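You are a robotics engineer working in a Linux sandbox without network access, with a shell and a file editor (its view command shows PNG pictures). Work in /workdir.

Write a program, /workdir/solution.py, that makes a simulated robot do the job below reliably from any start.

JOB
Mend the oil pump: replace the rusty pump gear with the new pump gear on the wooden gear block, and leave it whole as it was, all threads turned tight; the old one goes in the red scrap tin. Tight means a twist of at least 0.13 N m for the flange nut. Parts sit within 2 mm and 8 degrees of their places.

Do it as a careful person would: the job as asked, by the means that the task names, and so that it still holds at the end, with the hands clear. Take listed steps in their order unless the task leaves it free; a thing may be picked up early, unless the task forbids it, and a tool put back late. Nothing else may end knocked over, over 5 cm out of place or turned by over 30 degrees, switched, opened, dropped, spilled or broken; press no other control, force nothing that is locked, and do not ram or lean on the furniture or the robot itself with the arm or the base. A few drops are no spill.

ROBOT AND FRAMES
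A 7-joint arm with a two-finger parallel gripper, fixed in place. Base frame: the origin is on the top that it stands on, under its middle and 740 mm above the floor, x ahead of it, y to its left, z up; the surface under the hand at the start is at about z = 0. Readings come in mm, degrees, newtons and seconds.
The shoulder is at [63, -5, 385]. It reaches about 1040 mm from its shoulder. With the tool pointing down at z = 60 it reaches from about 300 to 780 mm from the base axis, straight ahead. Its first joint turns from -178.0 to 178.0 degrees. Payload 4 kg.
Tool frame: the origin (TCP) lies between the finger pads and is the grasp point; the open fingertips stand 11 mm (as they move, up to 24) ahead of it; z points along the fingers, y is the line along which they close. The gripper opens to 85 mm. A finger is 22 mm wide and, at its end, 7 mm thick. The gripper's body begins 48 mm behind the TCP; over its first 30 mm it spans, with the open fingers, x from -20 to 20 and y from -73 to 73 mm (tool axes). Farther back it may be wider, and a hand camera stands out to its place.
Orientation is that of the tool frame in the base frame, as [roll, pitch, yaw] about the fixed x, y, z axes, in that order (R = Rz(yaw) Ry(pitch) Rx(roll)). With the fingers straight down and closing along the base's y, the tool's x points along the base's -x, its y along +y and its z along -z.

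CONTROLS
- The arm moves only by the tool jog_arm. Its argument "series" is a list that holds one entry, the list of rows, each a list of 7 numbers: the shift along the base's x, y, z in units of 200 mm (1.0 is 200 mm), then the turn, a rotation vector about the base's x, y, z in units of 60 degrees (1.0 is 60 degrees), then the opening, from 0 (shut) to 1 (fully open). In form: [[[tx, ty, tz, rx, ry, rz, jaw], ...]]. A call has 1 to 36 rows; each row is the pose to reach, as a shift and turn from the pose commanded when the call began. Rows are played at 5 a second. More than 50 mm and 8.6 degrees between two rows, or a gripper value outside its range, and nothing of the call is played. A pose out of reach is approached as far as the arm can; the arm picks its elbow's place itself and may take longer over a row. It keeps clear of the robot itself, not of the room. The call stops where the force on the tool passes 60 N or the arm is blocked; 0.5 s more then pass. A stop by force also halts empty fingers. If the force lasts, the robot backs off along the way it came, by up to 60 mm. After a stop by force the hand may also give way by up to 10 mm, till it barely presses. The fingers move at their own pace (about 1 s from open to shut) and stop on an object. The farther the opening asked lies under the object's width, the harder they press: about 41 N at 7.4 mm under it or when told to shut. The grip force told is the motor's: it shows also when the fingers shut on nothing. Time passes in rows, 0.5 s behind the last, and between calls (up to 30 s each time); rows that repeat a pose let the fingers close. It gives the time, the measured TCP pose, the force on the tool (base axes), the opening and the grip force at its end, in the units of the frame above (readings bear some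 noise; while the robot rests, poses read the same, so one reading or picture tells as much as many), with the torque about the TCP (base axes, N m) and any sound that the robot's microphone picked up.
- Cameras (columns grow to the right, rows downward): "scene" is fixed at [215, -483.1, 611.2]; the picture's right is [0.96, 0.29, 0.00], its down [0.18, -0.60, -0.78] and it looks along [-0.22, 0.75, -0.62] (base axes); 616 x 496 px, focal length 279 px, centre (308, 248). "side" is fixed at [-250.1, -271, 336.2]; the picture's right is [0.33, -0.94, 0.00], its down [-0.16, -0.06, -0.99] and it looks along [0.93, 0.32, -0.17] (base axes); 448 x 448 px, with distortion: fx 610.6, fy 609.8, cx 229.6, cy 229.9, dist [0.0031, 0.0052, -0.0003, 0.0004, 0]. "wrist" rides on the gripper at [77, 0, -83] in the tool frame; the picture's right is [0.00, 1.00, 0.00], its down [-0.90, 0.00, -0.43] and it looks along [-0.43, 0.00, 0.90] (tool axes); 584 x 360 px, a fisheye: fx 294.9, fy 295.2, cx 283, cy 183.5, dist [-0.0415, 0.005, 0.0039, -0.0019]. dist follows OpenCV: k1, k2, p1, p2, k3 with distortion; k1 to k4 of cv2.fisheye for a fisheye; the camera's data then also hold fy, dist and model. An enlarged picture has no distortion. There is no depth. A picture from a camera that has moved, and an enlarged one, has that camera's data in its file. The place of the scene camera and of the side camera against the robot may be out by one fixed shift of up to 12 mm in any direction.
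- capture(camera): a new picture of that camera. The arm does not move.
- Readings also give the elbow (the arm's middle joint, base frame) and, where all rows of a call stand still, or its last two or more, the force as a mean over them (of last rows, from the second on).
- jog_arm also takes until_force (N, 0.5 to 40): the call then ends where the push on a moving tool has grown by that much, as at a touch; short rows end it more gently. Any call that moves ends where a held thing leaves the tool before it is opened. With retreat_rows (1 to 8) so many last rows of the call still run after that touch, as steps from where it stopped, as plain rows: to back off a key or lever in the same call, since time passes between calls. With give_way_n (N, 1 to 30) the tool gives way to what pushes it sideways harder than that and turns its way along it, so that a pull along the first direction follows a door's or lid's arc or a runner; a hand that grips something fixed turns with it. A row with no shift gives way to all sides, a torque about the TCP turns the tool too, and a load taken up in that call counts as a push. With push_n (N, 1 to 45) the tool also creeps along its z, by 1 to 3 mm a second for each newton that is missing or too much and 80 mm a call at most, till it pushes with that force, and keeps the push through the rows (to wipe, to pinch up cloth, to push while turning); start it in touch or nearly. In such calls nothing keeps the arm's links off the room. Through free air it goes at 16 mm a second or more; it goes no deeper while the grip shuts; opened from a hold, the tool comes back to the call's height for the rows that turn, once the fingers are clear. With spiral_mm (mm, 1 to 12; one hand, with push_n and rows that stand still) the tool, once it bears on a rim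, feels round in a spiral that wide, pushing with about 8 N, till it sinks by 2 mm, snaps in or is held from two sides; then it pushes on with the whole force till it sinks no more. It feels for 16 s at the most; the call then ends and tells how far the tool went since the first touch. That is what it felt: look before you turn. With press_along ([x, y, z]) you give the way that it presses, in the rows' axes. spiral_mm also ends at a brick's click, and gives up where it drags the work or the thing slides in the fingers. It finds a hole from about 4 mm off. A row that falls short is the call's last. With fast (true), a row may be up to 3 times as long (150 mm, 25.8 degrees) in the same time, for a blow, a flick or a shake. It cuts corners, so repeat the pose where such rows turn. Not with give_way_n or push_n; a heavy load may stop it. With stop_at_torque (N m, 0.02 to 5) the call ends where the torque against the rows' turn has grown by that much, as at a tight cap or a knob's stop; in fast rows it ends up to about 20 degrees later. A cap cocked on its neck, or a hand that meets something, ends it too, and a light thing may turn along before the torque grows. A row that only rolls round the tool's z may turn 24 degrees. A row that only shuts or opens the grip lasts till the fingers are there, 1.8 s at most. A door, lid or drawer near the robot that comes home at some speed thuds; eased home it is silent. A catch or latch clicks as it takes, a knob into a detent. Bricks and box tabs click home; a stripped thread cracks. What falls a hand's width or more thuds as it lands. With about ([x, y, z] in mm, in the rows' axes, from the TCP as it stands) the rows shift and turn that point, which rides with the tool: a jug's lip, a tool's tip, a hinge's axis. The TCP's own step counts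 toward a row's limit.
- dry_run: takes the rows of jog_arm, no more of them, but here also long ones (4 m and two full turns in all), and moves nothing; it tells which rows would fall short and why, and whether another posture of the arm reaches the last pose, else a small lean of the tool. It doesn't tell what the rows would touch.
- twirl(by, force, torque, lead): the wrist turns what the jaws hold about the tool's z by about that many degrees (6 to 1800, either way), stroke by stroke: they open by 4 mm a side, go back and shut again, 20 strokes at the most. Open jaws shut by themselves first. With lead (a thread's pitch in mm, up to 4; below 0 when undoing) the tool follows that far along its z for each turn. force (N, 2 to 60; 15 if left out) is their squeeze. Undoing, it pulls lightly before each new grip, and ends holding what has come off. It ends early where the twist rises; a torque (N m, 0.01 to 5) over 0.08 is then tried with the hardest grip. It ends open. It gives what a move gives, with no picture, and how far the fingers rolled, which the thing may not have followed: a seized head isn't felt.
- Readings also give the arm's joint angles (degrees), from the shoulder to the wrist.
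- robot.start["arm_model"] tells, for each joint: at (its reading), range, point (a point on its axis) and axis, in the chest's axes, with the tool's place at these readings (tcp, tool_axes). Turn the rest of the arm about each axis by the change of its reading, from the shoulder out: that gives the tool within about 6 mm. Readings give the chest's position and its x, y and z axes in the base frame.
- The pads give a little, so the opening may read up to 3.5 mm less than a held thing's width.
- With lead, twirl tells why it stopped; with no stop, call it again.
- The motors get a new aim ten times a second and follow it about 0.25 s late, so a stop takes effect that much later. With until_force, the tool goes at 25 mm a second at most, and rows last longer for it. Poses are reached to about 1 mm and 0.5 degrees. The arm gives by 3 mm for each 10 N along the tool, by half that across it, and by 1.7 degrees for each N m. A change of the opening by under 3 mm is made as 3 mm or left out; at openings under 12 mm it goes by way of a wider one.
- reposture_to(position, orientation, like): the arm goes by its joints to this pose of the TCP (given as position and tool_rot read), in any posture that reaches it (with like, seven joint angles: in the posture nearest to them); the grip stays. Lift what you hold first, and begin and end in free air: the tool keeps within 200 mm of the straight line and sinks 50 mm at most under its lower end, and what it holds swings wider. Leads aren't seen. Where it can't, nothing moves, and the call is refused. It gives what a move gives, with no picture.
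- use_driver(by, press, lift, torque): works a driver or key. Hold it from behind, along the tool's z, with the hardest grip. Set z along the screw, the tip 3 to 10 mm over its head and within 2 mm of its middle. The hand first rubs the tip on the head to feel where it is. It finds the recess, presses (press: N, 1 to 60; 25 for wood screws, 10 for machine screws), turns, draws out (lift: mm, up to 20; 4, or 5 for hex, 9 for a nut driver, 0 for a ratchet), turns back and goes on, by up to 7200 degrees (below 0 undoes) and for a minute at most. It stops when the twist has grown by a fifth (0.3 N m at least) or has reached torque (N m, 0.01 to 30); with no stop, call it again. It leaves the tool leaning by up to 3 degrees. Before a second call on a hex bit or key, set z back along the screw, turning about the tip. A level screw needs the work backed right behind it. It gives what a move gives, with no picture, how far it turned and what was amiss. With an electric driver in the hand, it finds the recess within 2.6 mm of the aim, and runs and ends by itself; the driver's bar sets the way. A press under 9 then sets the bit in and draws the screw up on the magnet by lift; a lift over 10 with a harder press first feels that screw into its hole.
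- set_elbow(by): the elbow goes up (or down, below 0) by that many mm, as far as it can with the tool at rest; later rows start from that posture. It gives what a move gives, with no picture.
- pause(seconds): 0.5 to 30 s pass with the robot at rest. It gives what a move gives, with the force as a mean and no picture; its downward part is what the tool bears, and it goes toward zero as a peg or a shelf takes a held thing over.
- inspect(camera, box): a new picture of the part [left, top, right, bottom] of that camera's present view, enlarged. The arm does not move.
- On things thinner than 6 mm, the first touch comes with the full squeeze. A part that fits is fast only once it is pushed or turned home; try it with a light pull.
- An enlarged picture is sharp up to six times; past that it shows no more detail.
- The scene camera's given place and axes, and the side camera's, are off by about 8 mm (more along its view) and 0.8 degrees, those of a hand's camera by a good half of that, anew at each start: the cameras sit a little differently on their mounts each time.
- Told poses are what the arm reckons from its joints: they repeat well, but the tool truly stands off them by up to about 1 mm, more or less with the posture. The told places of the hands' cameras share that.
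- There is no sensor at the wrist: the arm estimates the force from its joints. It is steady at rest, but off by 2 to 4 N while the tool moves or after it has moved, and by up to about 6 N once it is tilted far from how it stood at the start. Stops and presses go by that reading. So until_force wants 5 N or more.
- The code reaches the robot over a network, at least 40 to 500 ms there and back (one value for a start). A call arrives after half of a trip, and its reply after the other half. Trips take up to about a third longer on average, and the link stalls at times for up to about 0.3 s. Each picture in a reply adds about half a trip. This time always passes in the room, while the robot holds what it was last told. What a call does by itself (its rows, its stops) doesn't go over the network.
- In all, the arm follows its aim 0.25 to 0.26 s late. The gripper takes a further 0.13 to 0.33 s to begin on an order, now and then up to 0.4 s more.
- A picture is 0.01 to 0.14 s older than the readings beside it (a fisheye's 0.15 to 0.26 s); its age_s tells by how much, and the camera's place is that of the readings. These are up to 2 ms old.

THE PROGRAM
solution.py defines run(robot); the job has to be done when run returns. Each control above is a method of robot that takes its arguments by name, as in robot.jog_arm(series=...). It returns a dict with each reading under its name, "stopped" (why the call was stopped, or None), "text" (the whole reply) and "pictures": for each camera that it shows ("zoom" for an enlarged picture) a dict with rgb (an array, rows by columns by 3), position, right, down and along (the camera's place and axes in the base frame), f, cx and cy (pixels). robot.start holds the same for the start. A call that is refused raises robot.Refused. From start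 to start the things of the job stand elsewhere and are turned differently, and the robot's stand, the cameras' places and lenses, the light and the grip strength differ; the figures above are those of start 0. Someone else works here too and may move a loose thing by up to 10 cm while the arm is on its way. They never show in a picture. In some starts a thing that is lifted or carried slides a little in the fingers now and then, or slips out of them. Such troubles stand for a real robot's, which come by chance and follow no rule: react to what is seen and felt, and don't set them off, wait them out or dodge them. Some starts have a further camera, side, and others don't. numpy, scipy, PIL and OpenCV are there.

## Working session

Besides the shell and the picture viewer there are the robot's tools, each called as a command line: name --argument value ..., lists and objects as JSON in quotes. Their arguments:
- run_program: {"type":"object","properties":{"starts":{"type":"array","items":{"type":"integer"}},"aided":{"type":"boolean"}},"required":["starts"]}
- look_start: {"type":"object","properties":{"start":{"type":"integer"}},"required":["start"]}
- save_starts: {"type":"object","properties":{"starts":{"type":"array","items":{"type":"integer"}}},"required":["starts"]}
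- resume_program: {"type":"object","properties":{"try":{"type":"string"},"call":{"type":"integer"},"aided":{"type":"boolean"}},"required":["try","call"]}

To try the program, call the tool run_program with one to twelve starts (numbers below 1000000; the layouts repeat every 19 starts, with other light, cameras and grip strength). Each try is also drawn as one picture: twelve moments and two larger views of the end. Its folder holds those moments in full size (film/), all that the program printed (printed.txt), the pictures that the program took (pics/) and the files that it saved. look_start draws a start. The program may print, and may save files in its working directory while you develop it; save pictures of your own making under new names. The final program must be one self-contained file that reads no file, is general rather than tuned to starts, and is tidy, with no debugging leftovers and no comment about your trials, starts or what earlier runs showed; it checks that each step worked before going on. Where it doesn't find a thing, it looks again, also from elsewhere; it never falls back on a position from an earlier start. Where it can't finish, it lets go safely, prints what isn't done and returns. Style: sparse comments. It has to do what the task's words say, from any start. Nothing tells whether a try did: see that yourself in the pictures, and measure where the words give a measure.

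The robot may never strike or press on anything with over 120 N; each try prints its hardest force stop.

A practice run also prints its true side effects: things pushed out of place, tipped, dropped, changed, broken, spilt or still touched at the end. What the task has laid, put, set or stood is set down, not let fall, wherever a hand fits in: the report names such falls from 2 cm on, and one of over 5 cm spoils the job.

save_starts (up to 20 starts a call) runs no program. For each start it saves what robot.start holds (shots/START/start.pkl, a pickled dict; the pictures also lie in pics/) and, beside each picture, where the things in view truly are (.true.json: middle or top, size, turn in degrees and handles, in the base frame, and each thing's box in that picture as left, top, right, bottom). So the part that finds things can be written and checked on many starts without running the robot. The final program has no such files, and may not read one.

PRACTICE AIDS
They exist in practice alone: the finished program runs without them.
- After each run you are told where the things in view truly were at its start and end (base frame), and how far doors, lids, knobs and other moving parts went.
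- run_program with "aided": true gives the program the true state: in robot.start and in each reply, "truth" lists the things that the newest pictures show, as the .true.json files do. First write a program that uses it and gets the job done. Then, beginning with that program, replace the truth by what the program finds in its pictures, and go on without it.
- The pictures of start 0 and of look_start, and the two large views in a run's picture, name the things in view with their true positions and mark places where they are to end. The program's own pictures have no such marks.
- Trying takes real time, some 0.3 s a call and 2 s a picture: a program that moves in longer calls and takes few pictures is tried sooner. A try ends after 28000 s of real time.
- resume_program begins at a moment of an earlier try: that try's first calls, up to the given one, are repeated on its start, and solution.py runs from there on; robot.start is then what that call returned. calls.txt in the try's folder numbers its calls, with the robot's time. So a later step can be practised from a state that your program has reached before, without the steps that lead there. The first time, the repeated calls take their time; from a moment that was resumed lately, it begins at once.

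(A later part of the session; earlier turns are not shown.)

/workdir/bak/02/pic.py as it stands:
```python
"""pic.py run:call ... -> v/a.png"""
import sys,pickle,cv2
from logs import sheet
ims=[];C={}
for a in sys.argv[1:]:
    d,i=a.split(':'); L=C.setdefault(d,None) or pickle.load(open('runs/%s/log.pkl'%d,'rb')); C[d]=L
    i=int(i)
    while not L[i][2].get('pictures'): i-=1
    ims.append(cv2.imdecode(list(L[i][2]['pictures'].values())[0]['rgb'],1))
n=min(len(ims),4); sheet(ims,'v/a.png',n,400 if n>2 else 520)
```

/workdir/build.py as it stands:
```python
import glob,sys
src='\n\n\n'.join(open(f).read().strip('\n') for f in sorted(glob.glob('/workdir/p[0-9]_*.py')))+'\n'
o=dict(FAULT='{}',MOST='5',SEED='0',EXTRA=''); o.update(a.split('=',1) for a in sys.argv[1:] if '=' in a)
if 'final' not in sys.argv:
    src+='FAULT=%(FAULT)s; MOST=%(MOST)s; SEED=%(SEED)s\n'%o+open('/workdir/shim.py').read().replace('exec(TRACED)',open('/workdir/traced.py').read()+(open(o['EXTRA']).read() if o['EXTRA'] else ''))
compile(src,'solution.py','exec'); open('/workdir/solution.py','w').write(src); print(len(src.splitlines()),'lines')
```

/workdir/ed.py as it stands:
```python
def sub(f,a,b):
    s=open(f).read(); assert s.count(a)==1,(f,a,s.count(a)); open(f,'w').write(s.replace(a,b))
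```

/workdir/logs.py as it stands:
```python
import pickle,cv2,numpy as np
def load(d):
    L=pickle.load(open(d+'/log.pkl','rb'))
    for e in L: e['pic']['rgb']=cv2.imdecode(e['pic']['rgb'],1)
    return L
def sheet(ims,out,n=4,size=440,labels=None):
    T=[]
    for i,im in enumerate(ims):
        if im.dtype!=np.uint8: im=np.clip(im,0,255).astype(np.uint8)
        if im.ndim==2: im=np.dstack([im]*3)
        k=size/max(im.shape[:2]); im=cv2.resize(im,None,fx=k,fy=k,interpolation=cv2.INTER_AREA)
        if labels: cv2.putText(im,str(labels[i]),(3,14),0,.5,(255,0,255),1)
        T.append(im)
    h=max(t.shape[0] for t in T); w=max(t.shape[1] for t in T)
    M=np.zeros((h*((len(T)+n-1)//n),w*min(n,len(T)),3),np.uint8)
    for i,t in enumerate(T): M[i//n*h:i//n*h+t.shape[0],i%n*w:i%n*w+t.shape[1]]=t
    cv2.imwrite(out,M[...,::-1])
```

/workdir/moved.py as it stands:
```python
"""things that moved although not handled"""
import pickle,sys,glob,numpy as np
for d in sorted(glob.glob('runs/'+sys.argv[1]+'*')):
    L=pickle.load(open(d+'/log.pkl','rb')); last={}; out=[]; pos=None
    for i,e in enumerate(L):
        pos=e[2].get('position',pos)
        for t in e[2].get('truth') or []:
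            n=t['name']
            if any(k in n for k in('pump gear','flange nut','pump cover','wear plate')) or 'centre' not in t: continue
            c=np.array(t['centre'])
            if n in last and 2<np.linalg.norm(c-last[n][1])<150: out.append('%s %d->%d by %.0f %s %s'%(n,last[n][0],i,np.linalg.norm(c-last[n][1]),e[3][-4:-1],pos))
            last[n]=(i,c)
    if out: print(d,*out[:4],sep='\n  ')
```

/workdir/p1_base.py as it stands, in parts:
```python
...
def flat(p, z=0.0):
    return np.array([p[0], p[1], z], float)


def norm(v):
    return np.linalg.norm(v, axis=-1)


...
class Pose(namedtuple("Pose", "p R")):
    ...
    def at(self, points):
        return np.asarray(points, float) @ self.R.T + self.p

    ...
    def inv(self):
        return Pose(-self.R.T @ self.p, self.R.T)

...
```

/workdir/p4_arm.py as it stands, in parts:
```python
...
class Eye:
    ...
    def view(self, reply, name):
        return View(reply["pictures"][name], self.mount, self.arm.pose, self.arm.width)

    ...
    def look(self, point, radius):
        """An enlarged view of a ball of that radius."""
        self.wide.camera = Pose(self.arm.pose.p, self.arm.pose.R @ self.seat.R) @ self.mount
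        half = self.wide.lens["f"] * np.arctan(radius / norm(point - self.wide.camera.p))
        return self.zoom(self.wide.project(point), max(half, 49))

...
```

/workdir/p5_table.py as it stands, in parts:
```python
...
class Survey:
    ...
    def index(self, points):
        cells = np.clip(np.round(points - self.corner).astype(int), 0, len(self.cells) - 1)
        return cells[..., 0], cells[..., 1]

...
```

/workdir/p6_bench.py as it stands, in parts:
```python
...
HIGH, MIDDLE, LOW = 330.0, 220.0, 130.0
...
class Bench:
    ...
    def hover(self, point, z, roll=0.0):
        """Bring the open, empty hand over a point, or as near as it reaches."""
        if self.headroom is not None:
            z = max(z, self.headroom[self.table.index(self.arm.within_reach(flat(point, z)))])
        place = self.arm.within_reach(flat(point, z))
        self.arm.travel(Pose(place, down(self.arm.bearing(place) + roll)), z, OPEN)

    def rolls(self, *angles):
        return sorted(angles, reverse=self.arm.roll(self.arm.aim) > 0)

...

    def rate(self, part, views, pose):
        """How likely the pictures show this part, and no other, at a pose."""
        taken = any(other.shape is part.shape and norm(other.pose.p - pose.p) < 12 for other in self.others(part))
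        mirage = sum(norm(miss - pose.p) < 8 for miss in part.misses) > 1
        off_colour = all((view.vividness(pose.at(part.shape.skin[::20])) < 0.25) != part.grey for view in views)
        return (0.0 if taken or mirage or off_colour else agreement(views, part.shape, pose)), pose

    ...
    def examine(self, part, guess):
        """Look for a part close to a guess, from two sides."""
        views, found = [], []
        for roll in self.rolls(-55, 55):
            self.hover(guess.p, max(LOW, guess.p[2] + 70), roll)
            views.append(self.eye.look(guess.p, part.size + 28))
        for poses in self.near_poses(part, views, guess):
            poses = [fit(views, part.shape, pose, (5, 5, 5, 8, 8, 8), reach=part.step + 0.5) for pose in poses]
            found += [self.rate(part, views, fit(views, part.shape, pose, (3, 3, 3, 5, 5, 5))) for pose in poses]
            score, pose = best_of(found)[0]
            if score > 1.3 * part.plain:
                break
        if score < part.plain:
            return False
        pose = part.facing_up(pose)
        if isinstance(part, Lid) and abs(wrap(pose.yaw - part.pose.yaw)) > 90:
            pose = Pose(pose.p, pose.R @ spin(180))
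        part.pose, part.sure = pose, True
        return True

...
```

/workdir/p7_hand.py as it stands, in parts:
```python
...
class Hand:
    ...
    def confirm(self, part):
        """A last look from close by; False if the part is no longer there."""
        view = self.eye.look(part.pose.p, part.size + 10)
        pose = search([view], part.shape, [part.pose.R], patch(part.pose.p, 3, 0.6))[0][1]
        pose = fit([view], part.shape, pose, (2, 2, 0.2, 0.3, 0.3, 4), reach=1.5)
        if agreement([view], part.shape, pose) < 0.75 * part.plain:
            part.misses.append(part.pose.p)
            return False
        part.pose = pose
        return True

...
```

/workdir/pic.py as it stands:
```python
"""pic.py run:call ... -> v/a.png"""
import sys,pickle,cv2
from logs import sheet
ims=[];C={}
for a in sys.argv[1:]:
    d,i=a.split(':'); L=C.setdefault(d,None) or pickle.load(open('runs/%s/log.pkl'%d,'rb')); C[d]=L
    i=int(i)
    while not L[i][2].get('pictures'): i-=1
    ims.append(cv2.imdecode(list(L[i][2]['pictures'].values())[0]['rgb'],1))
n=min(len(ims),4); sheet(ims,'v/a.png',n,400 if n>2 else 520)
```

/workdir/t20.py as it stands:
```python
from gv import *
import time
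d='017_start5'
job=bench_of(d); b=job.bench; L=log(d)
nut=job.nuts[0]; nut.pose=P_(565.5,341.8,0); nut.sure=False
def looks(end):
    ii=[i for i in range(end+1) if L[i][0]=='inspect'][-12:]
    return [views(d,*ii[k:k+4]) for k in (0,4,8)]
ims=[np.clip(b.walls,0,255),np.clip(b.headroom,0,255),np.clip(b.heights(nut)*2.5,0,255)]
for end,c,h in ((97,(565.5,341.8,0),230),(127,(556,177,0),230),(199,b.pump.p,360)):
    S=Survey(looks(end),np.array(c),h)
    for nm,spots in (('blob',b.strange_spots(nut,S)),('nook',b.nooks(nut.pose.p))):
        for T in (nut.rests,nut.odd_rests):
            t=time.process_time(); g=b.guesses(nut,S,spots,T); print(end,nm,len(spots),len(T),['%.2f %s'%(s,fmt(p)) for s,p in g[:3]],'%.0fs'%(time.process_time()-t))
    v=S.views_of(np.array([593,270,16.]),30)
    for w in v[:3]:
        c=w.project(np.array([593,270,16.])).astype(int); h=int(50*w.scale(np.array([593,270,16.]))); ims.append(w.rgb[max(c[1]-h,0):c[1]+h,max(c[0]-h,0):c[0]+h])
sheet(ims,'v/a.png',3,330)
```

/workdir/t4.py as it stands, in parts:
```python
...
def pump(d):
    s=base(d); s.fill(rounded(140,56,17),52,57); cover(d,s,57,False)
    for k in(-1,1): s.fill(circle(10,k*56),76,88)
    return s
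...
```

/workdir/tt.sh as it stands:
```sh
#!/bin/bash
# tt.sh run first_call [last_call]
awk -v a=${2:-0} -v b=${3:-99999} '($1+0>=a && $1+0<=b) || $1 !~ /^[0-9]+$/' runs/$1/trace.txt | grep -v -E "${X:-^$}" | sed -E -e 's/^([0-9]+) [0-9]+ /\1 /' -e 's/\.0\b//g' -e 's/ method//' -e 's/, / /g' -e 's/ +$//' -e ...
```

View /workdir/v/a.png

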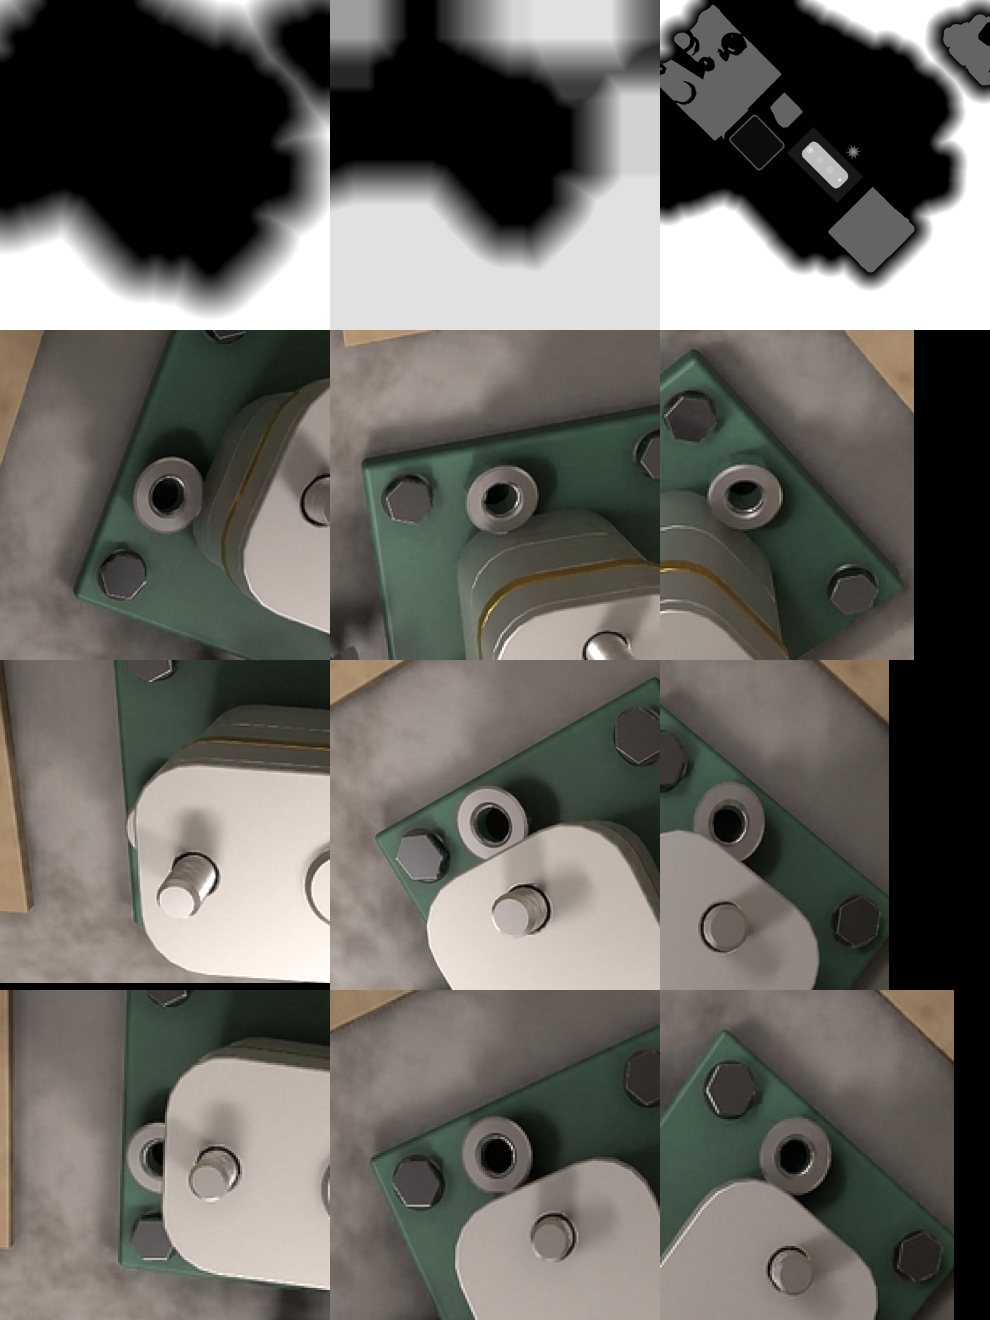

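```bash
cd /workdir && cat > e1.py <<'EOF'
from ed import sub
f='p6_bench.py'
sub(f,'''    def rate(self, part, views, pose):
        """How likely the pictures show this part, and no other, at a pose."""
''','''    def unblocked(self, part, views, pose):
        """The views in which nothing known stands before a part."""
        heights, top = self.heights(part, clutter=20), flat(pose.p, pose.at(part.shape.hull)[:, 2].max())
        rays = [np.linspace(top, view.camera.p, 30)[2:] for view in views]
        return [view for view, ray in zip(views, rays) if (heights[self.table.index(ray)] < ray[:, 2]).all()]

    def rate(self, part, views, pose):
        """How likely the pictures show this part, and no other, at a pose."""
        views = self.unblocked(part, views, pose)
''')
sub(f,'''        views, found = [], []
        for roll in self.rolls(-55, 55):
            self.hover(guess.p, max(LOW, guess.p[2] + 70), roll)
''','''        views, found = [], []
        aside = flat(guess.p - self.pump.at((np.clip(self.pump.inv.at(guess.p)[0], -50, 50), 0, 0)))
        aside *= np.interp(norm(aside), (20, 30, 60, 110), (0, 1.6, 0.8, 0)) * (guess.p[2] < 45)
        for roll in self.rolls(-55, 55):
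            self.hover(guess.p + aside, max(LOW, guess.p[2] + 70), roll)
''')
sub(f,'''        """Look for a part close to a guess, from two sides."""''','''        """Look for a part close to a guess, from two sides that the pump does not hide."""''')
f='p7_hand.py'
sub(f,'''        view = self.eye.look(part.pose.p, part.size + 10)
''','''        view = self.eye.look(part.pose.p, part.size + 10)
        if not self.bench.unblocked(part, [view], part.pose):
            return True
''')
EOF
python e1.py && python t20.py && python build.py 'FAULT={"Nut":0.3,"Lid":0.3,"Gear":0.3}' MOST=4 SEED=1
```

```text
97 blob 5 72 ['0.48 (407.4 150.8 18.9 y47 l92)', '0.24 (504.3 236.1 16.4 y42 l89)', '0.23 (579.4 169.6 21.3 y-37 l101)'] 5s
97 blob 5 318 ['0.37 (406.8 138.9 22.4 y-69 l45)', '0.23 (584.2 172.8 23.2 y47 l67)', '0.20 (742.6 243.9 32.3 y73 l44)'] 15s
97 nook 4 72 ['0.65 (593.4 269.8 20.2 y-137 l4)', '0.31 (592.2 268.6 26.9 y157 l96)', '0.30 (534.8 202.5 87.9 y13 l98)'] 13s
97 nook 4 318 ['0.76 (593.6 270.2 21.6 y-2 l19)', '0.61 (593.6 269.4 19.7 y16 l27)', '0.38 (534.9 195.3 82.7 y27 l38)'] 56s
127 blob 5 72 ['0.20 (488.6 302.7 11.6 y-22 l94)', '0.20 (496.0 266.4 51.9 y134 l97)', '0.20 (485.4 303.2 7.6 y-11 l96)'] 5s
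127 blob 5 318 ['0.33 (425.4 132.0 9.2 y34 l65)', '0.25 (411.2 17.6 32.1 y36 l76)', '0.23 (508.0 270.2 51.6 y-45 l83)'] 16s
127 nook 4 72 ['0.53 (592.3 272.7 9.2 y22 l9)', '0.44 (559.0 216.1 85.7 y174 l11)', '0.34 (531.3 193.2 79.2 y57 l10)'] 15s
127 nook 4 318 ['0.41 (577.1 292.6 8.5 y44 l21)', '0.39 (559.7 216.2 79.3 y0 l7)', '0.37 (633.9 236.3 6.7 y12 l13)'] 64s
199 blob 5 72 ['0.25 (512.3 290.3 40.3 y149 l95)', '0.25 (541.9 -34.1 1.1 y-116 l105)', '0.23 (494.9 268.9 49.9 y178 l95)'] 5s
199 blob 5 318 ['0.34 (485.7 -46.4 25.3 y44 l78)', '0.31 (529.2 -31.0 -3.1 y45 l73)', '0.27 (377.2 16.9 8.1 y37 l52)'] 18s
199 nook 4 72 ['0.65 (593.4 269.9 21.2 y-125 l2)', '0.39 (571.7 177.0 20.8 y-117 l92)', '0.37 (632.9 235.7 21.4 y-159 l1)'] 17s
199 nook 4 318 ['0.66 (593.3 269.9 21.4 y3 l1)', '0.39 (571.6 176.8 21.2 y45 l92)', '0.38 (633.2 235.6 19.1 y6 l4)'] 63s
1691 lines
```

run_program --starts '[5,6,7,8,9,10,11,12]' --aided true

```text
start 5: the program ran to its end; ended at 837 s after 354 calls; force stops 0; side effects: none; picture: runs/018_start5/film.png
truly, at the start (base frame, mm): pump gear middle [509.0, 281.0, 28.0], turned -51.0 degrees; brass wear plate middle [545.0, 205.0, 55.0], turned -135.0 degrees; pump cover middle [545.0, 205.0, 69.0], turned -135.0 degrees; flange nut middle [584.0, 245.0, 82.0], turned -135.0 degrees; flange nut middle [505.0, 165.0, 82.0], turned -135.0 degrees; scrap top [484.0, 23.0, 4.0], turned -136.0 degrees; red scrap tin middle [484.0, 23.0, 18.0], turned -136.0 degrees; black lock washer middle [364.0, -25.0, 19.0], turned 8.0 degrees; red-ringed gear middle [364.0, -145.0, 22.0], turned -113.0 degrees; wooden gear block middle [403.0, 106.0, 13.0], turned -135.0 degrees; oil pump leaflet middle [826.0, 61.0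, 133.0], turned -138.0 degrees; needle bearing middle [304.0, -85.0, 22.0], turned -124.0 degrees; distance sleeve middle [304.0, 35.0, 15.0], turned -25.0 degrees; left gear board middle [304.0, -85.0, 9.0], turned -135.0 degrees; mainshaft nut middle [304.0, -205.0, 16.0], turned -135.0 degrees; yellow-ringed gear middle [244.0, -25.0, 18.0], turned -36.0 degrees
truly, at the end (base frame, mm): pump gear middle [532.0, 192.0, 42.0], turned -46.0 degrees; brass wear plate middle [545.0, 204.0, 55.0], turned -135.0 degrees; pump cover middle [545.0, 204.0, 69.0], turned -135.0 degrees; flange nut middle [584.0, 245.0, 82.0], turned 24.0 degrees; flange nut middle [505.0, 165.0, 82.0], turned 18.0 degrees; rusty pump gear middle [483.0, 22.0, 32.0], turned -136.0 degrees; scrap top [484.0, 23.0, 4.0], turned -136.0 degrees; wooden gear block middle [403.0, 106.0, 13.0], turned -135.0 degrees; red scrap tin middle [484.0, 23.0, 18.0], turned -136.0 degrees; black lock washer middle [364.0, -25.0, 19.0], turned 8.0 degrees; distance sleeve middle [304.0, 35.0, 15.0], turned -25.0 degrees; ribbed wooden rest middle [718.0, 329.0, 8.0], turned -135.0 degrees; oil pump leaflet middle [826.0, 61.0, 133.0], turned -138.0 degrees; needle bearing middle [304.0, -85.0, 22.0], turned -124.0 degrees; yellow-ringed gear middle [244.0, -25.0, 18.0], turned -36.0 degrees; left gear board middle [304.0, -85.0, 9.0], turned -135.0 degrees
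The pump is mended.

start 6: the program ran to its end; ended at 837 s after 352 calls; force stops 0; side effects: none; picture: runs/018_start6/film.png
truly, at the start (base frame, mm): pump gear middle [442.0, 231.0, 28.0], turned 141.0 degrees; brass wear plate middle [544.0, 205.0, 55.0], turned -135.0 degrees; pump cover middle [544.0, 205.0, 69.0], turned -135.0 degrees; flange nut middle [584.0, 245.0, 82.0], turned -135.0 degrees; flange nut middle [505.0, 165.0, 82.0], turned -135.0 degrees; scrap top [522.0, -11.0, 4.0], turned -140.0 degrees
truly, at the end (base frame, mm): pump gear middle [532.0, 192.0, 42.0], turned 169.0 degrees; brass wear plate middle [544.0, 205.0, 55.0], turned -135.0 degrees; pump cover middle [545.0, 205.0, 69.0], turned -135.0 degrees; flange nut middle [584.0, 245.0, 82.0], turned 17.0 degrees; flange nut middle [505.0, 165.0, 82.0], turned 14.0 degrees; rusty pump gear middle [522.0, -11.0, 32.0], turned -142.0 degrees; scrap top [522.0, -11.0, 4.0], turned -140.0 degrees; wooden gear block middle [403.0, 106.0, 13.0], turned -135.0 degrees; red scrap tin middle [522.0, -11.0, 18.0], turned -140.0 degrees; black lock washer middle [364.0, -25.0, 19.0], turned 8.0 degrees; distance sleeve middle [304.0, 35.0, 15.0], turned -25.0 degrees; ribbed wooden rest middle [718.0, 329.0, 8.0], turned -135.0 degrees; oil pump leaflet middle [800.0, 21.0, 133.0], turned -133.0 degrees; needle bearing middle [304.0, -85.0, 22.0], turned -124.0 degrees; yellow-ringed gear middle [244.0, -25.0, 18.0], turned -36.0 degrees; left gear board middle [304.0, -85.0, 9.0], turned -135.0 degrees
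The pump is mended.

start 7: the program ran to its end; ended at 1021 s after 430 calls; force stops 0; side effects: none; picture: runs/018_start7/film.png
truly, at the start (base frame, mm): pump gear middle [149.0, 574.0, 28.0], turned 116.0 degrees; brass wear plate middle [240.0, 630.0, 55.0], turned -90.0 degrees; pump cover middle [240.0, 630.0, 69.0], turned -90.0 degrees; flange nut middle [240.0, 686.0, 82.0], turned -90.0 degrees; flange nut middle [240.0, 574.0, 82.0], turned -90.0 degrees; scrap top [332.0, 469.0, 4.0], turned -78.0 degrees; wooden gear block middle [210.0, 460.0, 13.0], turned -90.0 degrees; distance sleeve middle [190.0, 340.0, 15.0], turned 20.0 degrees; black lock washer middle [275.0, 340.0, 19.0], turned 53.0 degrees; red scrap tin middle [332.0, 469.0, 18.0], turned -78.0 degrees; yellow-ringed gear middle [190.0, 255.0, 18.0], turned 9.0 degrees; needle bearing middle [275.0, 255.0, 22.0], turned -79.0 degrees; left gear board middle [275.0, 255.0, 9.0], turned -90.0 degrees
truly, at the end (base frame, mm): pump gear middle [240.0, 612.0, 42.0], turned 144.0 degrees; brass wear plate middle [239.0, 630.0, 55.0], turned -90.0 degrees; pump cover middle [240.0, 630.0, 69.0], turned -90.0 degrees; flange nut middle [240.0, 686.0, 82.0], turned 66.0 degrees; flange nut middle [240.0, 574.0, 82.0], turned 63.0 degrees; rusty pump gear middle [334.0, 469.0, 32.0], turned -82.0 degrees; scrap top [332.0, 469.0, 4.0], turned -78.0 degrees; wooden gear block middle [210.0, 460.0, 13.0], turned -90.0 degrees; red scrap tin middle [332.0, 469.0, 18.0], turned -78.0 degrees; black lock washer middle [275.0, 340.0, 19.0], turned 53.0 degrees; distance sleeve middle [190.0, 340.0, 15.0], turned 20.0 degrees; oil pump leaflet middle [526.0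, 713.0, 133.0], turned -84.0 degrees; ribbed wooden rest middle [275.0, 840.0, 8.0], turned -90.0 degrees; needle bearing middle [275.0, 255.0, 22.0], turned -79.0 degrees; yellow-ringed gear middle [190.0, 255.0, 18.0], turned 9.0 degrees; left gear board middle [275.0, 255.0, 9.0], turned -90.0 degrees
The pump is mended.

start 8: the program ran to its end; ended at 743 s after 343 calls; force stops 0; side effects: none; picture: runs/018_start8/film.png
truly, at the start (base frame, mm): pump gear middle [333.0, 155.0, 28.0], turned -108.0 degrees; brass wear plate middle [320.0, 240.0, 55.0], turned 0.0 degrees; pump cover middle [320.0, 240.0, 69.0], turned 0.0 degrees; flange nut middle [264.0, 240.0, 82.0], turned 0.0 degrees; flange nut middle [376.0, 240.0, 82.0], turned 0.0 degrees; scrap top [464.0, 357.0, 4.0], turned -8.0 degrees; red scrap tin middle [464.0, 357.0, 18.0], turned -8.0 degrees; wooden gear block middle [490.0, 210.0, 13.0], turned 0.0 degrees; black lock washer middle [610.0, 275.0, 19.0], turned 143.0 degrees; oil pump leaflet middle [269.0, 536.0, 133.0], turned 2.0 degrees; distance sleeve middle [610.0, 190.0, 15.0], turned 110.0 degrees; needle bearing middle [695.0, 275.0, 22.0], turned 11.0 degrees; red-ringed gear middle [695.0, 360.0, 22.0], turned 22.0 degrees; left gear board middle [695.0, 275.0, 9.0], turned 0.0 degrees; yellow-ringed gear middle [695.0, 190.0, 18.0], turned 99.0 degrees
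truly, at the end (base frame, mm): pump gear middle [302.0, 240.0, 42.0], turned 0.0 degrees; pump gear middle [333.0, 155.0, 28.0], turned -108.0 degrees; brass wear plate middle [551.0, 70.0, 3.0], turned 0.0 degrees; pump cover middle [371.0, 50.0, 11.0], turned 0.0 degrees; flange nut middle [251.0, 350.0, 6.0], turned -21.0 degrees; flange nut middle [421.0, 130.0, 6.0], turned 149.0 degrees; rusty pump gear middle [338.0, 240.0, 42.0], turned 18.0 degrees; scrap top [464.0, 357.0, 4.0], turned -8.0 degrees; wooden gear block middle [490.0, 210.0, 13.0], turned 0.0 degrees; distance sleeve middle [610.0, 190.0, 15.0], turned 110.0 degrees; black lock washer middle [610.0, 275.0, 19.0], turned 143.0 degrees; yellow-ringed gear middle [695.0, 190.0, 18.0], turned 99.0 degrees; needle bearing middle [695.0, 275.0, 22.0], turned 11.0 degrees; red scrap tin middle [464.0, 357.0, 18.0], turned -8.0 degrees; left gear board middle [695.0, 275.0, 9.0], turned 0.0 degrees; brass synchro ring middle [780.0, 190.0, 20.0], turned 33.0 degrees
Stopped: the rusty gear was not found. Not done: scrapping the rusty gear, fitting the new gear, fitting the wear plate, fitting the cover, tightening the first nut, tightening the second nut.

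start 9: the program ran to its end; ended at 846 s after 372 calls; force stops 0; side effects: none; picture: runs/018_start9/film.png
truly, at the start (base frame, mm): pump gear middle [537.0, -96.0, 28.0], turned -92.0 degrees; brass wear plate middle [630.0, -240.0, 55.0], turned 180.0 degrees; pump cover middle [630.0, -240.0, 69.0], turned -180.0 degrees; flange nut middle [686.0, -240.0, 82.0], turned -180.0 degrees; flange nut middle [574.0, -240.0, 82.0], turned -180.0 degrees; scrap top [464.0, -340.0, 4.0], turned -178.0 degrees; wooden gear block middle [460.0, -210.0, 13.0], turned -180.0 degrees; distance sleeve middle [340.0, -190.0, 15.0], turned -70.0 degrees; yellow-ringed gear middle [255.0, -190.0, 18.0], turned -81.0 degrees; black lock washer middle [340.0, -275.0, 19.0], turned -37.0 degrees
truly, at the end (base frame, mm): pump gear middle [612.0, -240.0, 42.0], turned -90.0 degrees; brass wear plate middle [630.0, -240.0, 55.0], turned -180.0 degrees; pump cover middle [630.0, -241.0, 69.0], turned 180.0 degrees; flange nut middle [686.0, -240.0, 82.0], turned -25.0 degrees; flange nut middle [574.0, -240.0, 82.0], turned -24.0 degrees; rusty pump gear middle [462.0, -339.0, 32.0], turned -180.0 degrees; scrap top [464.0, -340.0, 4.0], turned -178.0 degrees; wooden gear block middle [460.0, -210.0, 13.0], turned -180.0 degrees; red scrap tin middle [464.0, -340.0, 18.0], turned -178.0 degrees; black lock washer middle [340.0, -275.0, 19.0], turned -37.0 degrees; distance sleeve middle [340.0, -190.0, 15.0], turned -70.0 degrees; ribbed wooden rest middle [840.0, -275.0, 8.0], turned -180.0 degrees; oil pump leaflet middle [733.0, -524.0, 133.0], turned 179.0 degrees; needle bearing middle [255.0, -275.0, 22.0], turned -169.0 degrees; yellow-ringed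 gear middle [255.0, -190.0, 18.0], turned -81.0 degrees; left gear board middle [255.0, -275.0, 9.0], turned -180.0 degrees
The pump is mended.

start 10: the program ran to its end; ended at 1077 s after 391 calls; force stops 0; side effects: op worn was dropped, not set down; picture: runs/018_start10/film.png
truly, at the start (base frame, mm): pump gear middle [189.0, 318.0, 28.0], turned 25.0 degrees; brass wear plate middle [92.0, 361.0, 55.0], turned 45.0 degrees; pump cover middle [92.0, 361.0, 69.0], turned 45.0 degrees; flange nut middle [52.0, 321.0, 82.0], turned 45.0 degrees; flange nut middle [132.0, 400.0, 82.0], turned 45.0 degrees; scrap top [124.0, 549.0, 4.0], turned 36.0 degrees; wooden gear block middle [233.0, 460.0, 13.0], turned 45.0 degrees; distance sleeve middle [332.0, 530.0, 15.0], turned 155.0 degrees; yellow-ringed gear middle [392.0, 590.0, 18.0], turned 144.0 degrees; black lock washer middle [272.0, 590.0, 19.0], turned -172.0 degrees; needle bearing middle [332.0, 651.0, 22.0], turned 56.0 degrees; brass synchro ring middle [453.0, 651.0, 20.0], turned 78.0 degrees; left gear board middle [332.0, 651.0, 9.0], turned 45.0 degrees; red scrap tin middle [124.0, 549.0, 18.0], turned 36.0 degrees
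truly, at the end (base frame, mm): pump gear middle [79.0, 348.0, 42.0], turned 45.0 degrees; pump gear middle [189.0, 318.0, 28.0], turned 25.0 degrees; brass wear plate middle [371.0, 400.0, 3.0], turned 45.0 degrees; pump cover middle [252.0, 231.0, 11.0], turned 45.0 degrees; flange nut middle [-38.0, 390.0, 6.0], turned -60.0 degrees; flange nut middle [226.0, 390.0, 6.0], turned -143.0 degrees; rusty pump gear middle [63.0, 512.0, 20.0], turned 27.0 degrees; scrap top [133.0, 557.0, 4.0], turned 37.0 degrees; oil pump leaflet middle [-73.0, 622.0, 133.0], turned 51.0 degrees; red scrap tin middle [133.0, 557.0, 18.0], turned 37.0 degrees; wooden gear block middle [233.0, 460.0, 13.0], turned 45.0 degrees; black lock washer middle [272.0, 590.0, 19.0], turned -172.0 degrees; distance sleeve middle [332.0, 530.0, 15.0], turned 155.0 degrees; red-ringed gear middle [272.0, 711.0, 22.0], turned 67.0 degrees; needle bearing middle [332.0, 651.0, 22.0], turned 56.0 degrees; left gear board middle [332.0, 651.0, 9.0], turned 45.0 degrees
Stopped: the rusty gear was not found. Not done: scrapping the rusty gear, fitting the new gear, fitting the wear plate, fitting the cover, tightening the first nut, tightening the second nut.

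start 11: the program ran to its end; ended at 859 s after 385 calls; force stops 0; side effects: none; picture: runs/018_start11/film.png
truly, at the start (base frame, mm): pump gear middle [407.0, 74.0, 28.0], turned -60.0 degrees; brass wear plate middle [270.0, 190.0, 55.0], turned 0.0 degrees; pump cover middle [270.0, 190.0, 69.0], turned 0.0 degrees; flange nut middle [214.0, 190.0, 82.0], turned 0.0 degrees; flange nut middle [326.0, 190.0, 82.0], turned 0.0 degrees; scrap top [435.0, 290.0, 4.0], turned 0.0 degrees; oil pump leaflet middle [371.0, 490.0, 133.0], turned -7.0 degrees; ribbed wooden rest middle [60.0, 225.0, 8.0], turned 0.0 degrees
truly, at the end (base frame, mm): pump gear middle [288.0, 190.0, 42.0], turned -54.0 degrees; brass wear plate middle [270.0, 190.0, 55.0], turned -1.0 degrees; pump cover middle [270.0, 190.0, 69.0], turned 0.0 degrees; flange nut middle [214.0, 190.0, 82.0], turned 151.0 degrees; flange nut middle [326.0, 190.0, 82.0], turned 146.0 degrees; rusty pump gear middle [443.0, 287.0, 32.0], turned 15.0 degrees; scrap top [435.0, 290.0, 4.0], turned 0.0 degrees; ribbed wooden rest middle [60.0, 225.0, 8.0], turned 0.0 degrees; wooden gear block middle [440.0, 160.0, 13.0], turned 0.0 degrees; red scrap tin middle [435.0, 290.0, 18.0], turned 0.0 degrees; oil pump leaflet middle [371.0, 490.0, 133.0], turned -7.0 degrees; black lock washer middle [560.0, 225.0, 19.0], turned 143.0 degrees; distance sleeve middle [560.0, 140.0, 15.0], turned 110.0 degrees
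The pump is mended.

start 12: the program ran to its end; ended at 1032 s after 514 calls; force stops 0; side effects: none; picture: runs/018_start12/film.png
truly, at the start (base frame, mm): pump gear middle [493.0, 116.0, 28.0], turned 111.0 degrees; brass wear plate middle [320.0, 240.0, 55.0], turned 0.0 degrees; pump cover middle [320.0, 240.0, 69.0], turned 0.0 degrees; flange nut middle [264.0, 240.0, 82.0], turned 0.0 degrees; flange nut middle [376.0, 240.0, 82.0], turned 0.0 degrees; scrap top [473.0, 371.0, 4.0], turned -2.0 degrees; oil pump leaflet middle [245.0, 552.0, 133.0], turned 0.0 degrees; ribbed wooden rest middle [110.0, 275.0, 8.0], turned 0.0 degrees
truly, at the end (base frame, mm): pump gear middle [338.0, 240.0, 42.0], turned 91.0 degrees; brass wear plate middle [319.0, 240.0, 55.0], turned 0.0 degrees; pump cover middle [319.0, 240.0, 69.0], turned 0.0 degrees; flange nut middle [264.0, 240.0, 82.0], turned 145.0 degrees; flange nut middle [376.0, 240.0, 82.0], turned 151.0 degrees; rusty pump gear middle [473.0, 374.0, 32.0], turned 30.0 degrees; scrap top [476.0, 376.0, 4.0], turned -5.0 degrees; ribbed wooden rest middle [110.0, 275.0, 8.0], turned 0.0 degrees; wooden gear block middle [490.0, 210.0, 13.0], turned 0.0 degrees; red scrap tin middle [476.0, 376.0, 18.0], turned -5.0 degrees; oil pump leaflet middle [245.0, 552.0, 133.0], turned 0.0 degrees; black lock washer middle [610.0, 275.0, 19.0], turned 143.0 degrees; distance sleeve middle [610.0, 190.0, 15.0], turned 110.0 degrees
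The pump is mended.
```

```bash
cd /workdir; grep -c FAULT runs/018*/trace.txt | tr '\n' ' '; echo; for s in 8 10; do n=$(grep -n 'transfer rusty' runs/018_start$s/trace.txt | head -1 | cut -d: -f2 | cut -d' ' -f1); echo == $s $n; W=175 ./tt.sh 018_start$s $((n-1)) | head -34; done; python moved.py 018
```

```text
runs/018_start10/trace.txt:3 runs/018_start11/trace.txt:3 runs/018_start12/trace.txt:4 runs/018_start5/trace.txt:2 runs/018_start6/trace.txt:2 runs/018_start7/trace.txt:4 runs/018_start8/trace.txt:4 runs/018_start9/trace.txt:3 
== 8 261
261 read_gears P(338.2 239.6 42 y18.3 l0) 0.47 0.90 P(302.2 239.5 42 y0.2 l0) 0.58 0.02 0.47 0.58
261 transfer rusty gear method
262  choose_grip T(338.2 239.6 79.3 y18 l0) True w13 o28
264  confirm True P(337.9 239.9 42 y18 l0) true(338 240 42 y18 l0) 0.33
268  FAULT row 1 of 14 T(337.9 239.9 103.9 y18 l0)
268  lose rusty gear
270  hunt rusty gear [338.1 239.8 73]
274  examine P(338.1 239.8 73 y17.9 l0) False P(338.1 239.8 73 y17.9 l0) true(338 240 42 y18 l0) 0.32
289  tiles [338.1 239.8 73] 220.00
289  guesses 5 60 0.00 P(436.1 23.2 33.5 y-54 l45) 0.00 P(334.4 111.1 18.2 y-59.3 l51) 0.00 P(509.4 255.6 25.8 y157.5 l90) 0.00
289  guesses 7 60 0.20 P(289.6 203.4 50.9 y179.6 l90) 0.16 P(420.1 326.5 34.7 y156.3 l84) 0.07 P(421.1 305.4 47.5 y164.5 l87) 0.20
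289  guesses 5 414 0.00 P(430.1 18.6 28.6 y4 l44) 0.00 P(334.4 111.1 18.1 y19.1 l51) 0.00 P(509.3 255.7 25.8 y-21.9 l90) 0.00
289  guesses 7 414 0.20 P(290.5 203.4 56.2 y0.1 l90) 0.14 P(412.2 334.8 39 y-95.7 l90) 0.14 P(274.6 203.2 53.1 y1 l89) 0.20
304  tiles [320.2 239.6 0] 330.00
304  guesses 5 60 0.00 P(533.6 374.9 44.4 y27.6 l56) 0.00 P(499.7 -105.7 16 y-63.4 l46) 0.00 P(338.9 105.6 16.2 y-63.7 l49) 0.00
304  guesses 7 60 0.20 P(419.4 326.4 35.1 y164.6 l87) 0.00 P(278 202.2 46.1 y-140 l102) 0.00 P(275.5 255.4 59.1 y-166.8 l95) 0.20
304  guesses 5 414 0.00 P(576.7 386.2 33.5 y7.7 l78) 0.00 P(499.7 -105.7 16 y0.3 l46) 0.00 P(324.4 89.6 23.5 y2.3 l60) 0.00
304  guesses 7 414 0.17 P(399.1 239.1 94.8 y97.5 l91) 0.15 P(410.3 335.5 42.3 y83 l92) 0.00 P(249 238.2 102 y16.3 l63) 0.17
319  tiles [242.6 443.9 0] 330.00
319  guesses 5 60 0.00 P(529.5 322.6 37.5 y7.5 l49) 0.00 P(368.2 645.3 38.7 y133.1 l58) 0.00 P(300.2 195.9 45.2 y-61.2 l51) 0.00
319  guesses 7 60 0.30 T(424.2 325.6 31.3 y-122 l69) 0.23 P(349.9 245.3 73 y-64.3 l50) 0.00 P(286.3 216.8 71.1 y-64.7 l50) 0.30
323  examine T(424.2 325.6 31.3 y-122 l69) False P(338.1 239.8 73 y17.9 l0)  0.20
323  guesses 5 414 0.00 P(528.7 320.2 38.1 y0 l49) 0.00 P(356.2 633.1 40.5 y56.1 l75) 0.00 P(300.1 195.6 44.8 y1.1 l51) 0.00
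323  guesses 7 414 0.30 P(422.8 328.5 38.2 y8.4 l68) 0.00 P(286.2 217 71.3 y1.1 l51) 0.00 P(273.8 280.6 57.7 y9.1 l54) 0.30
327  examine P(422.8 328.5 38.2 y8.4 l68) False P(338.1 239.8 73 y17.9 l0)  0.19
342  tiles [517.4 145.4 0] 330.00
342  guesses 5 60 0.10 P(407.5 322 40.6 y-169.6 l95) 0.00 P(193.9 210.1 25.2 y-156.1 l48) 0.00 P(286.5 179.2 8.1 y-165.5 l94) 0.10
342  guesses 7 60 0.21 P(436.3 387.8 15.8 y110.3 l54) 0.21 P(395.5 199.7 14.9 y-172.2 l94) 0.19 P(412.2 239.9 34.2 y-147.6 l61) 0.21
342  guesses 5 414 0.00 P(192 209 23.2 y5.2 l48) 0.00 P(318.6 182.5 25 y22.5 l56) 0.00 P(489.1 405.2 45.3 y22.3 l54) 0.00
342  guesses 7 414 0.23 P(410.8 209.8 22.7 y60.7 l74) 0.22 P(403.3 267.5 9.2 y35.5 l68) 0.19 P(422.6 343.5 20.1 y31.7 l63) 0.23
342  hunt raised Trouble('the rusty gear was not found')
342 transfer raised Trouble('the rusty gear was not found')
== 10 247
247 read_gears P(104 373.8 42 y27.2 l0) 0.48 0.91 P(78.5 348.4 42 y9.1 l0) 0.59 0.01 0.48 0.59
247 transfer rusty gear method
248  choose_grip T(104 373.8 79.3 y81 l0) True w13 o28
250  confirm True P(104.1 373.8 42 y27 l0) true(105 373 42 y63 l0) 0.39
254  ! the held thing left the tool  [104.5 374.5 158.8] w0.0
254  lose rusty gear
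256  hunt rusty gear [104.6 374.5 73]
260  examine P(104.6 374.5 73 y26.9 l0) True P(104.7 374.5 59 y55.4 l33) true(105 374 58 y55 l33) 0.50
261  choose_grip T(104.4 375.3 85.4 y19 l30) False w36 o51
263  confirm True P(105.1 374.8 59.1 y55.3 l33) true(105 374 58 y55 l33) 0.33
266  right rusty gear
268  ! None thud [24.5 428.8 153.8] w56.0
268  FAULT row 14 of 22 T(33.3 424.8 153.3 y68 l6)
268  set_down raised Slipped()
268  right raised Slipped()
268  lose rusty gear
270  hunt rusty gear [27.5 441.8 28.5]
274  examine P(27.5 441.8 28.5 y105.7 l5) False P(27.5 441.8 28.5 y105.7 l5) true(63 512 20 y27 l90) 0.00
289  tiles [27.5 441.8 28.5] 220.00
289  guesses 5 60 0.27 P(50.8 506.5 19.1 y-146.5 l92) 0.00 P(234 406.1 21.1 y81.5 l57) 0.00 P(249.7 290.5 17.3 y-21.6 l50) 0.27
293  examine P(50.8 506.5 19.1 y-146.5 l92) False P(27.5 441.8 28.5 y105.7 l5) true(63 512 20 y27 l90) 0.27
293  guesses 7 60 0.28 P(124.9 503.8 37.4 y-102.1 l104) 0.15 P(124.4 443.4 26.7 y134.3 l88) 0.00 P(86.9 321.3 70.1 y-12.6 l52) 0.28
297  examine P(124.9 503.8 37.4 y-102.1 l104) False P(27.5 441.8 28.5 y105.7 l5) true(63 512 20 y27 l90) 0.20
297  guesses 5 414 0.45 P(59.9 511.4 29 y27.4 l92) 0.00 P(284.9 411.1 25.3 y9.4 l45) 0.00 P(243.2 295.4 26 y15.7 l39) 0.45
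301  examine P(59.9 511.4 29 y27.4 l92) False P(27.5 441.8 28.5 y105.7 l5) true(63 512 20 y27 l90) 0.26
301  guesses 7 414 0.28 P(63.6 513.8 39.3 y26.8 l93) 0.18 P(80.1 417.2 34 y31.7 l67) 0.16 P(113.4 443.2 20.3 y38.3 l67) 0.28
305  examine P(63.6 513.8 39.3 y26.8 l93) False P(27.5 441.8 28.5 y105.7 l5) true(63 512 20 y27 l90) 0.25
320  tiles [91.2 361.1 -0] 330.00
320  guesses 5 60 0.27 P(65.4 508.3 44.8 y-167.9 l85) 0.00 P(225.2 371.6 18.9 y-135 l98) 0.00 P(428.2 453.3 12 y67.3 l53) 0.27
324  examine P(65.4 508.3 44.8 y-167.9 l85) False P(27.5 441.8 28.5 y105.7 l5) true(63 512 20 y27 l90) 0.25
324  guesses 7 60 0.31 P(64.6 509 38.8 y-167.7 l86) 0.15 P(115.5 440.8 12.2 y-128 l93) 0.00 P(94.8 313.5 48.4 y-128.8 l93) 0.31
328  examine P(64.6 509 38.8 y-167.7 l86) False P(27.5 441.8 28.5 y105.7 l5) true(63 512 20 y27 l90) 0.24
328  guesses 5 414 0.36 P(61.2 509.6 30.9 y29 l97) 0.00 P(207.1 409.4 10 y32.4 l74) 0.00 P(427.3 453.6 12.7 y10 l54) 0.36
332  examine P(61.2 509.6 30.9 y29 l97) False P(27.5 441.8 28.5 y105.7 l5) true(63 512 20 y27 l90) 0.26
runs/018_start10
  red scrap tin 267->268 by 12 ['carry', 'travel', 'fly'] [24.5, 428.8, 153.8]
runs/018_start12
  red scrap tin 260->261 by 6 ['carry', 'travel', 'fly'] [323.0, 254.7, 121.4]
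```

```bash
cd /workdir && python pic.py 018_start10:299 018_start10:301 018_start8:272 018_start8:274
```

```text
(no output)
```

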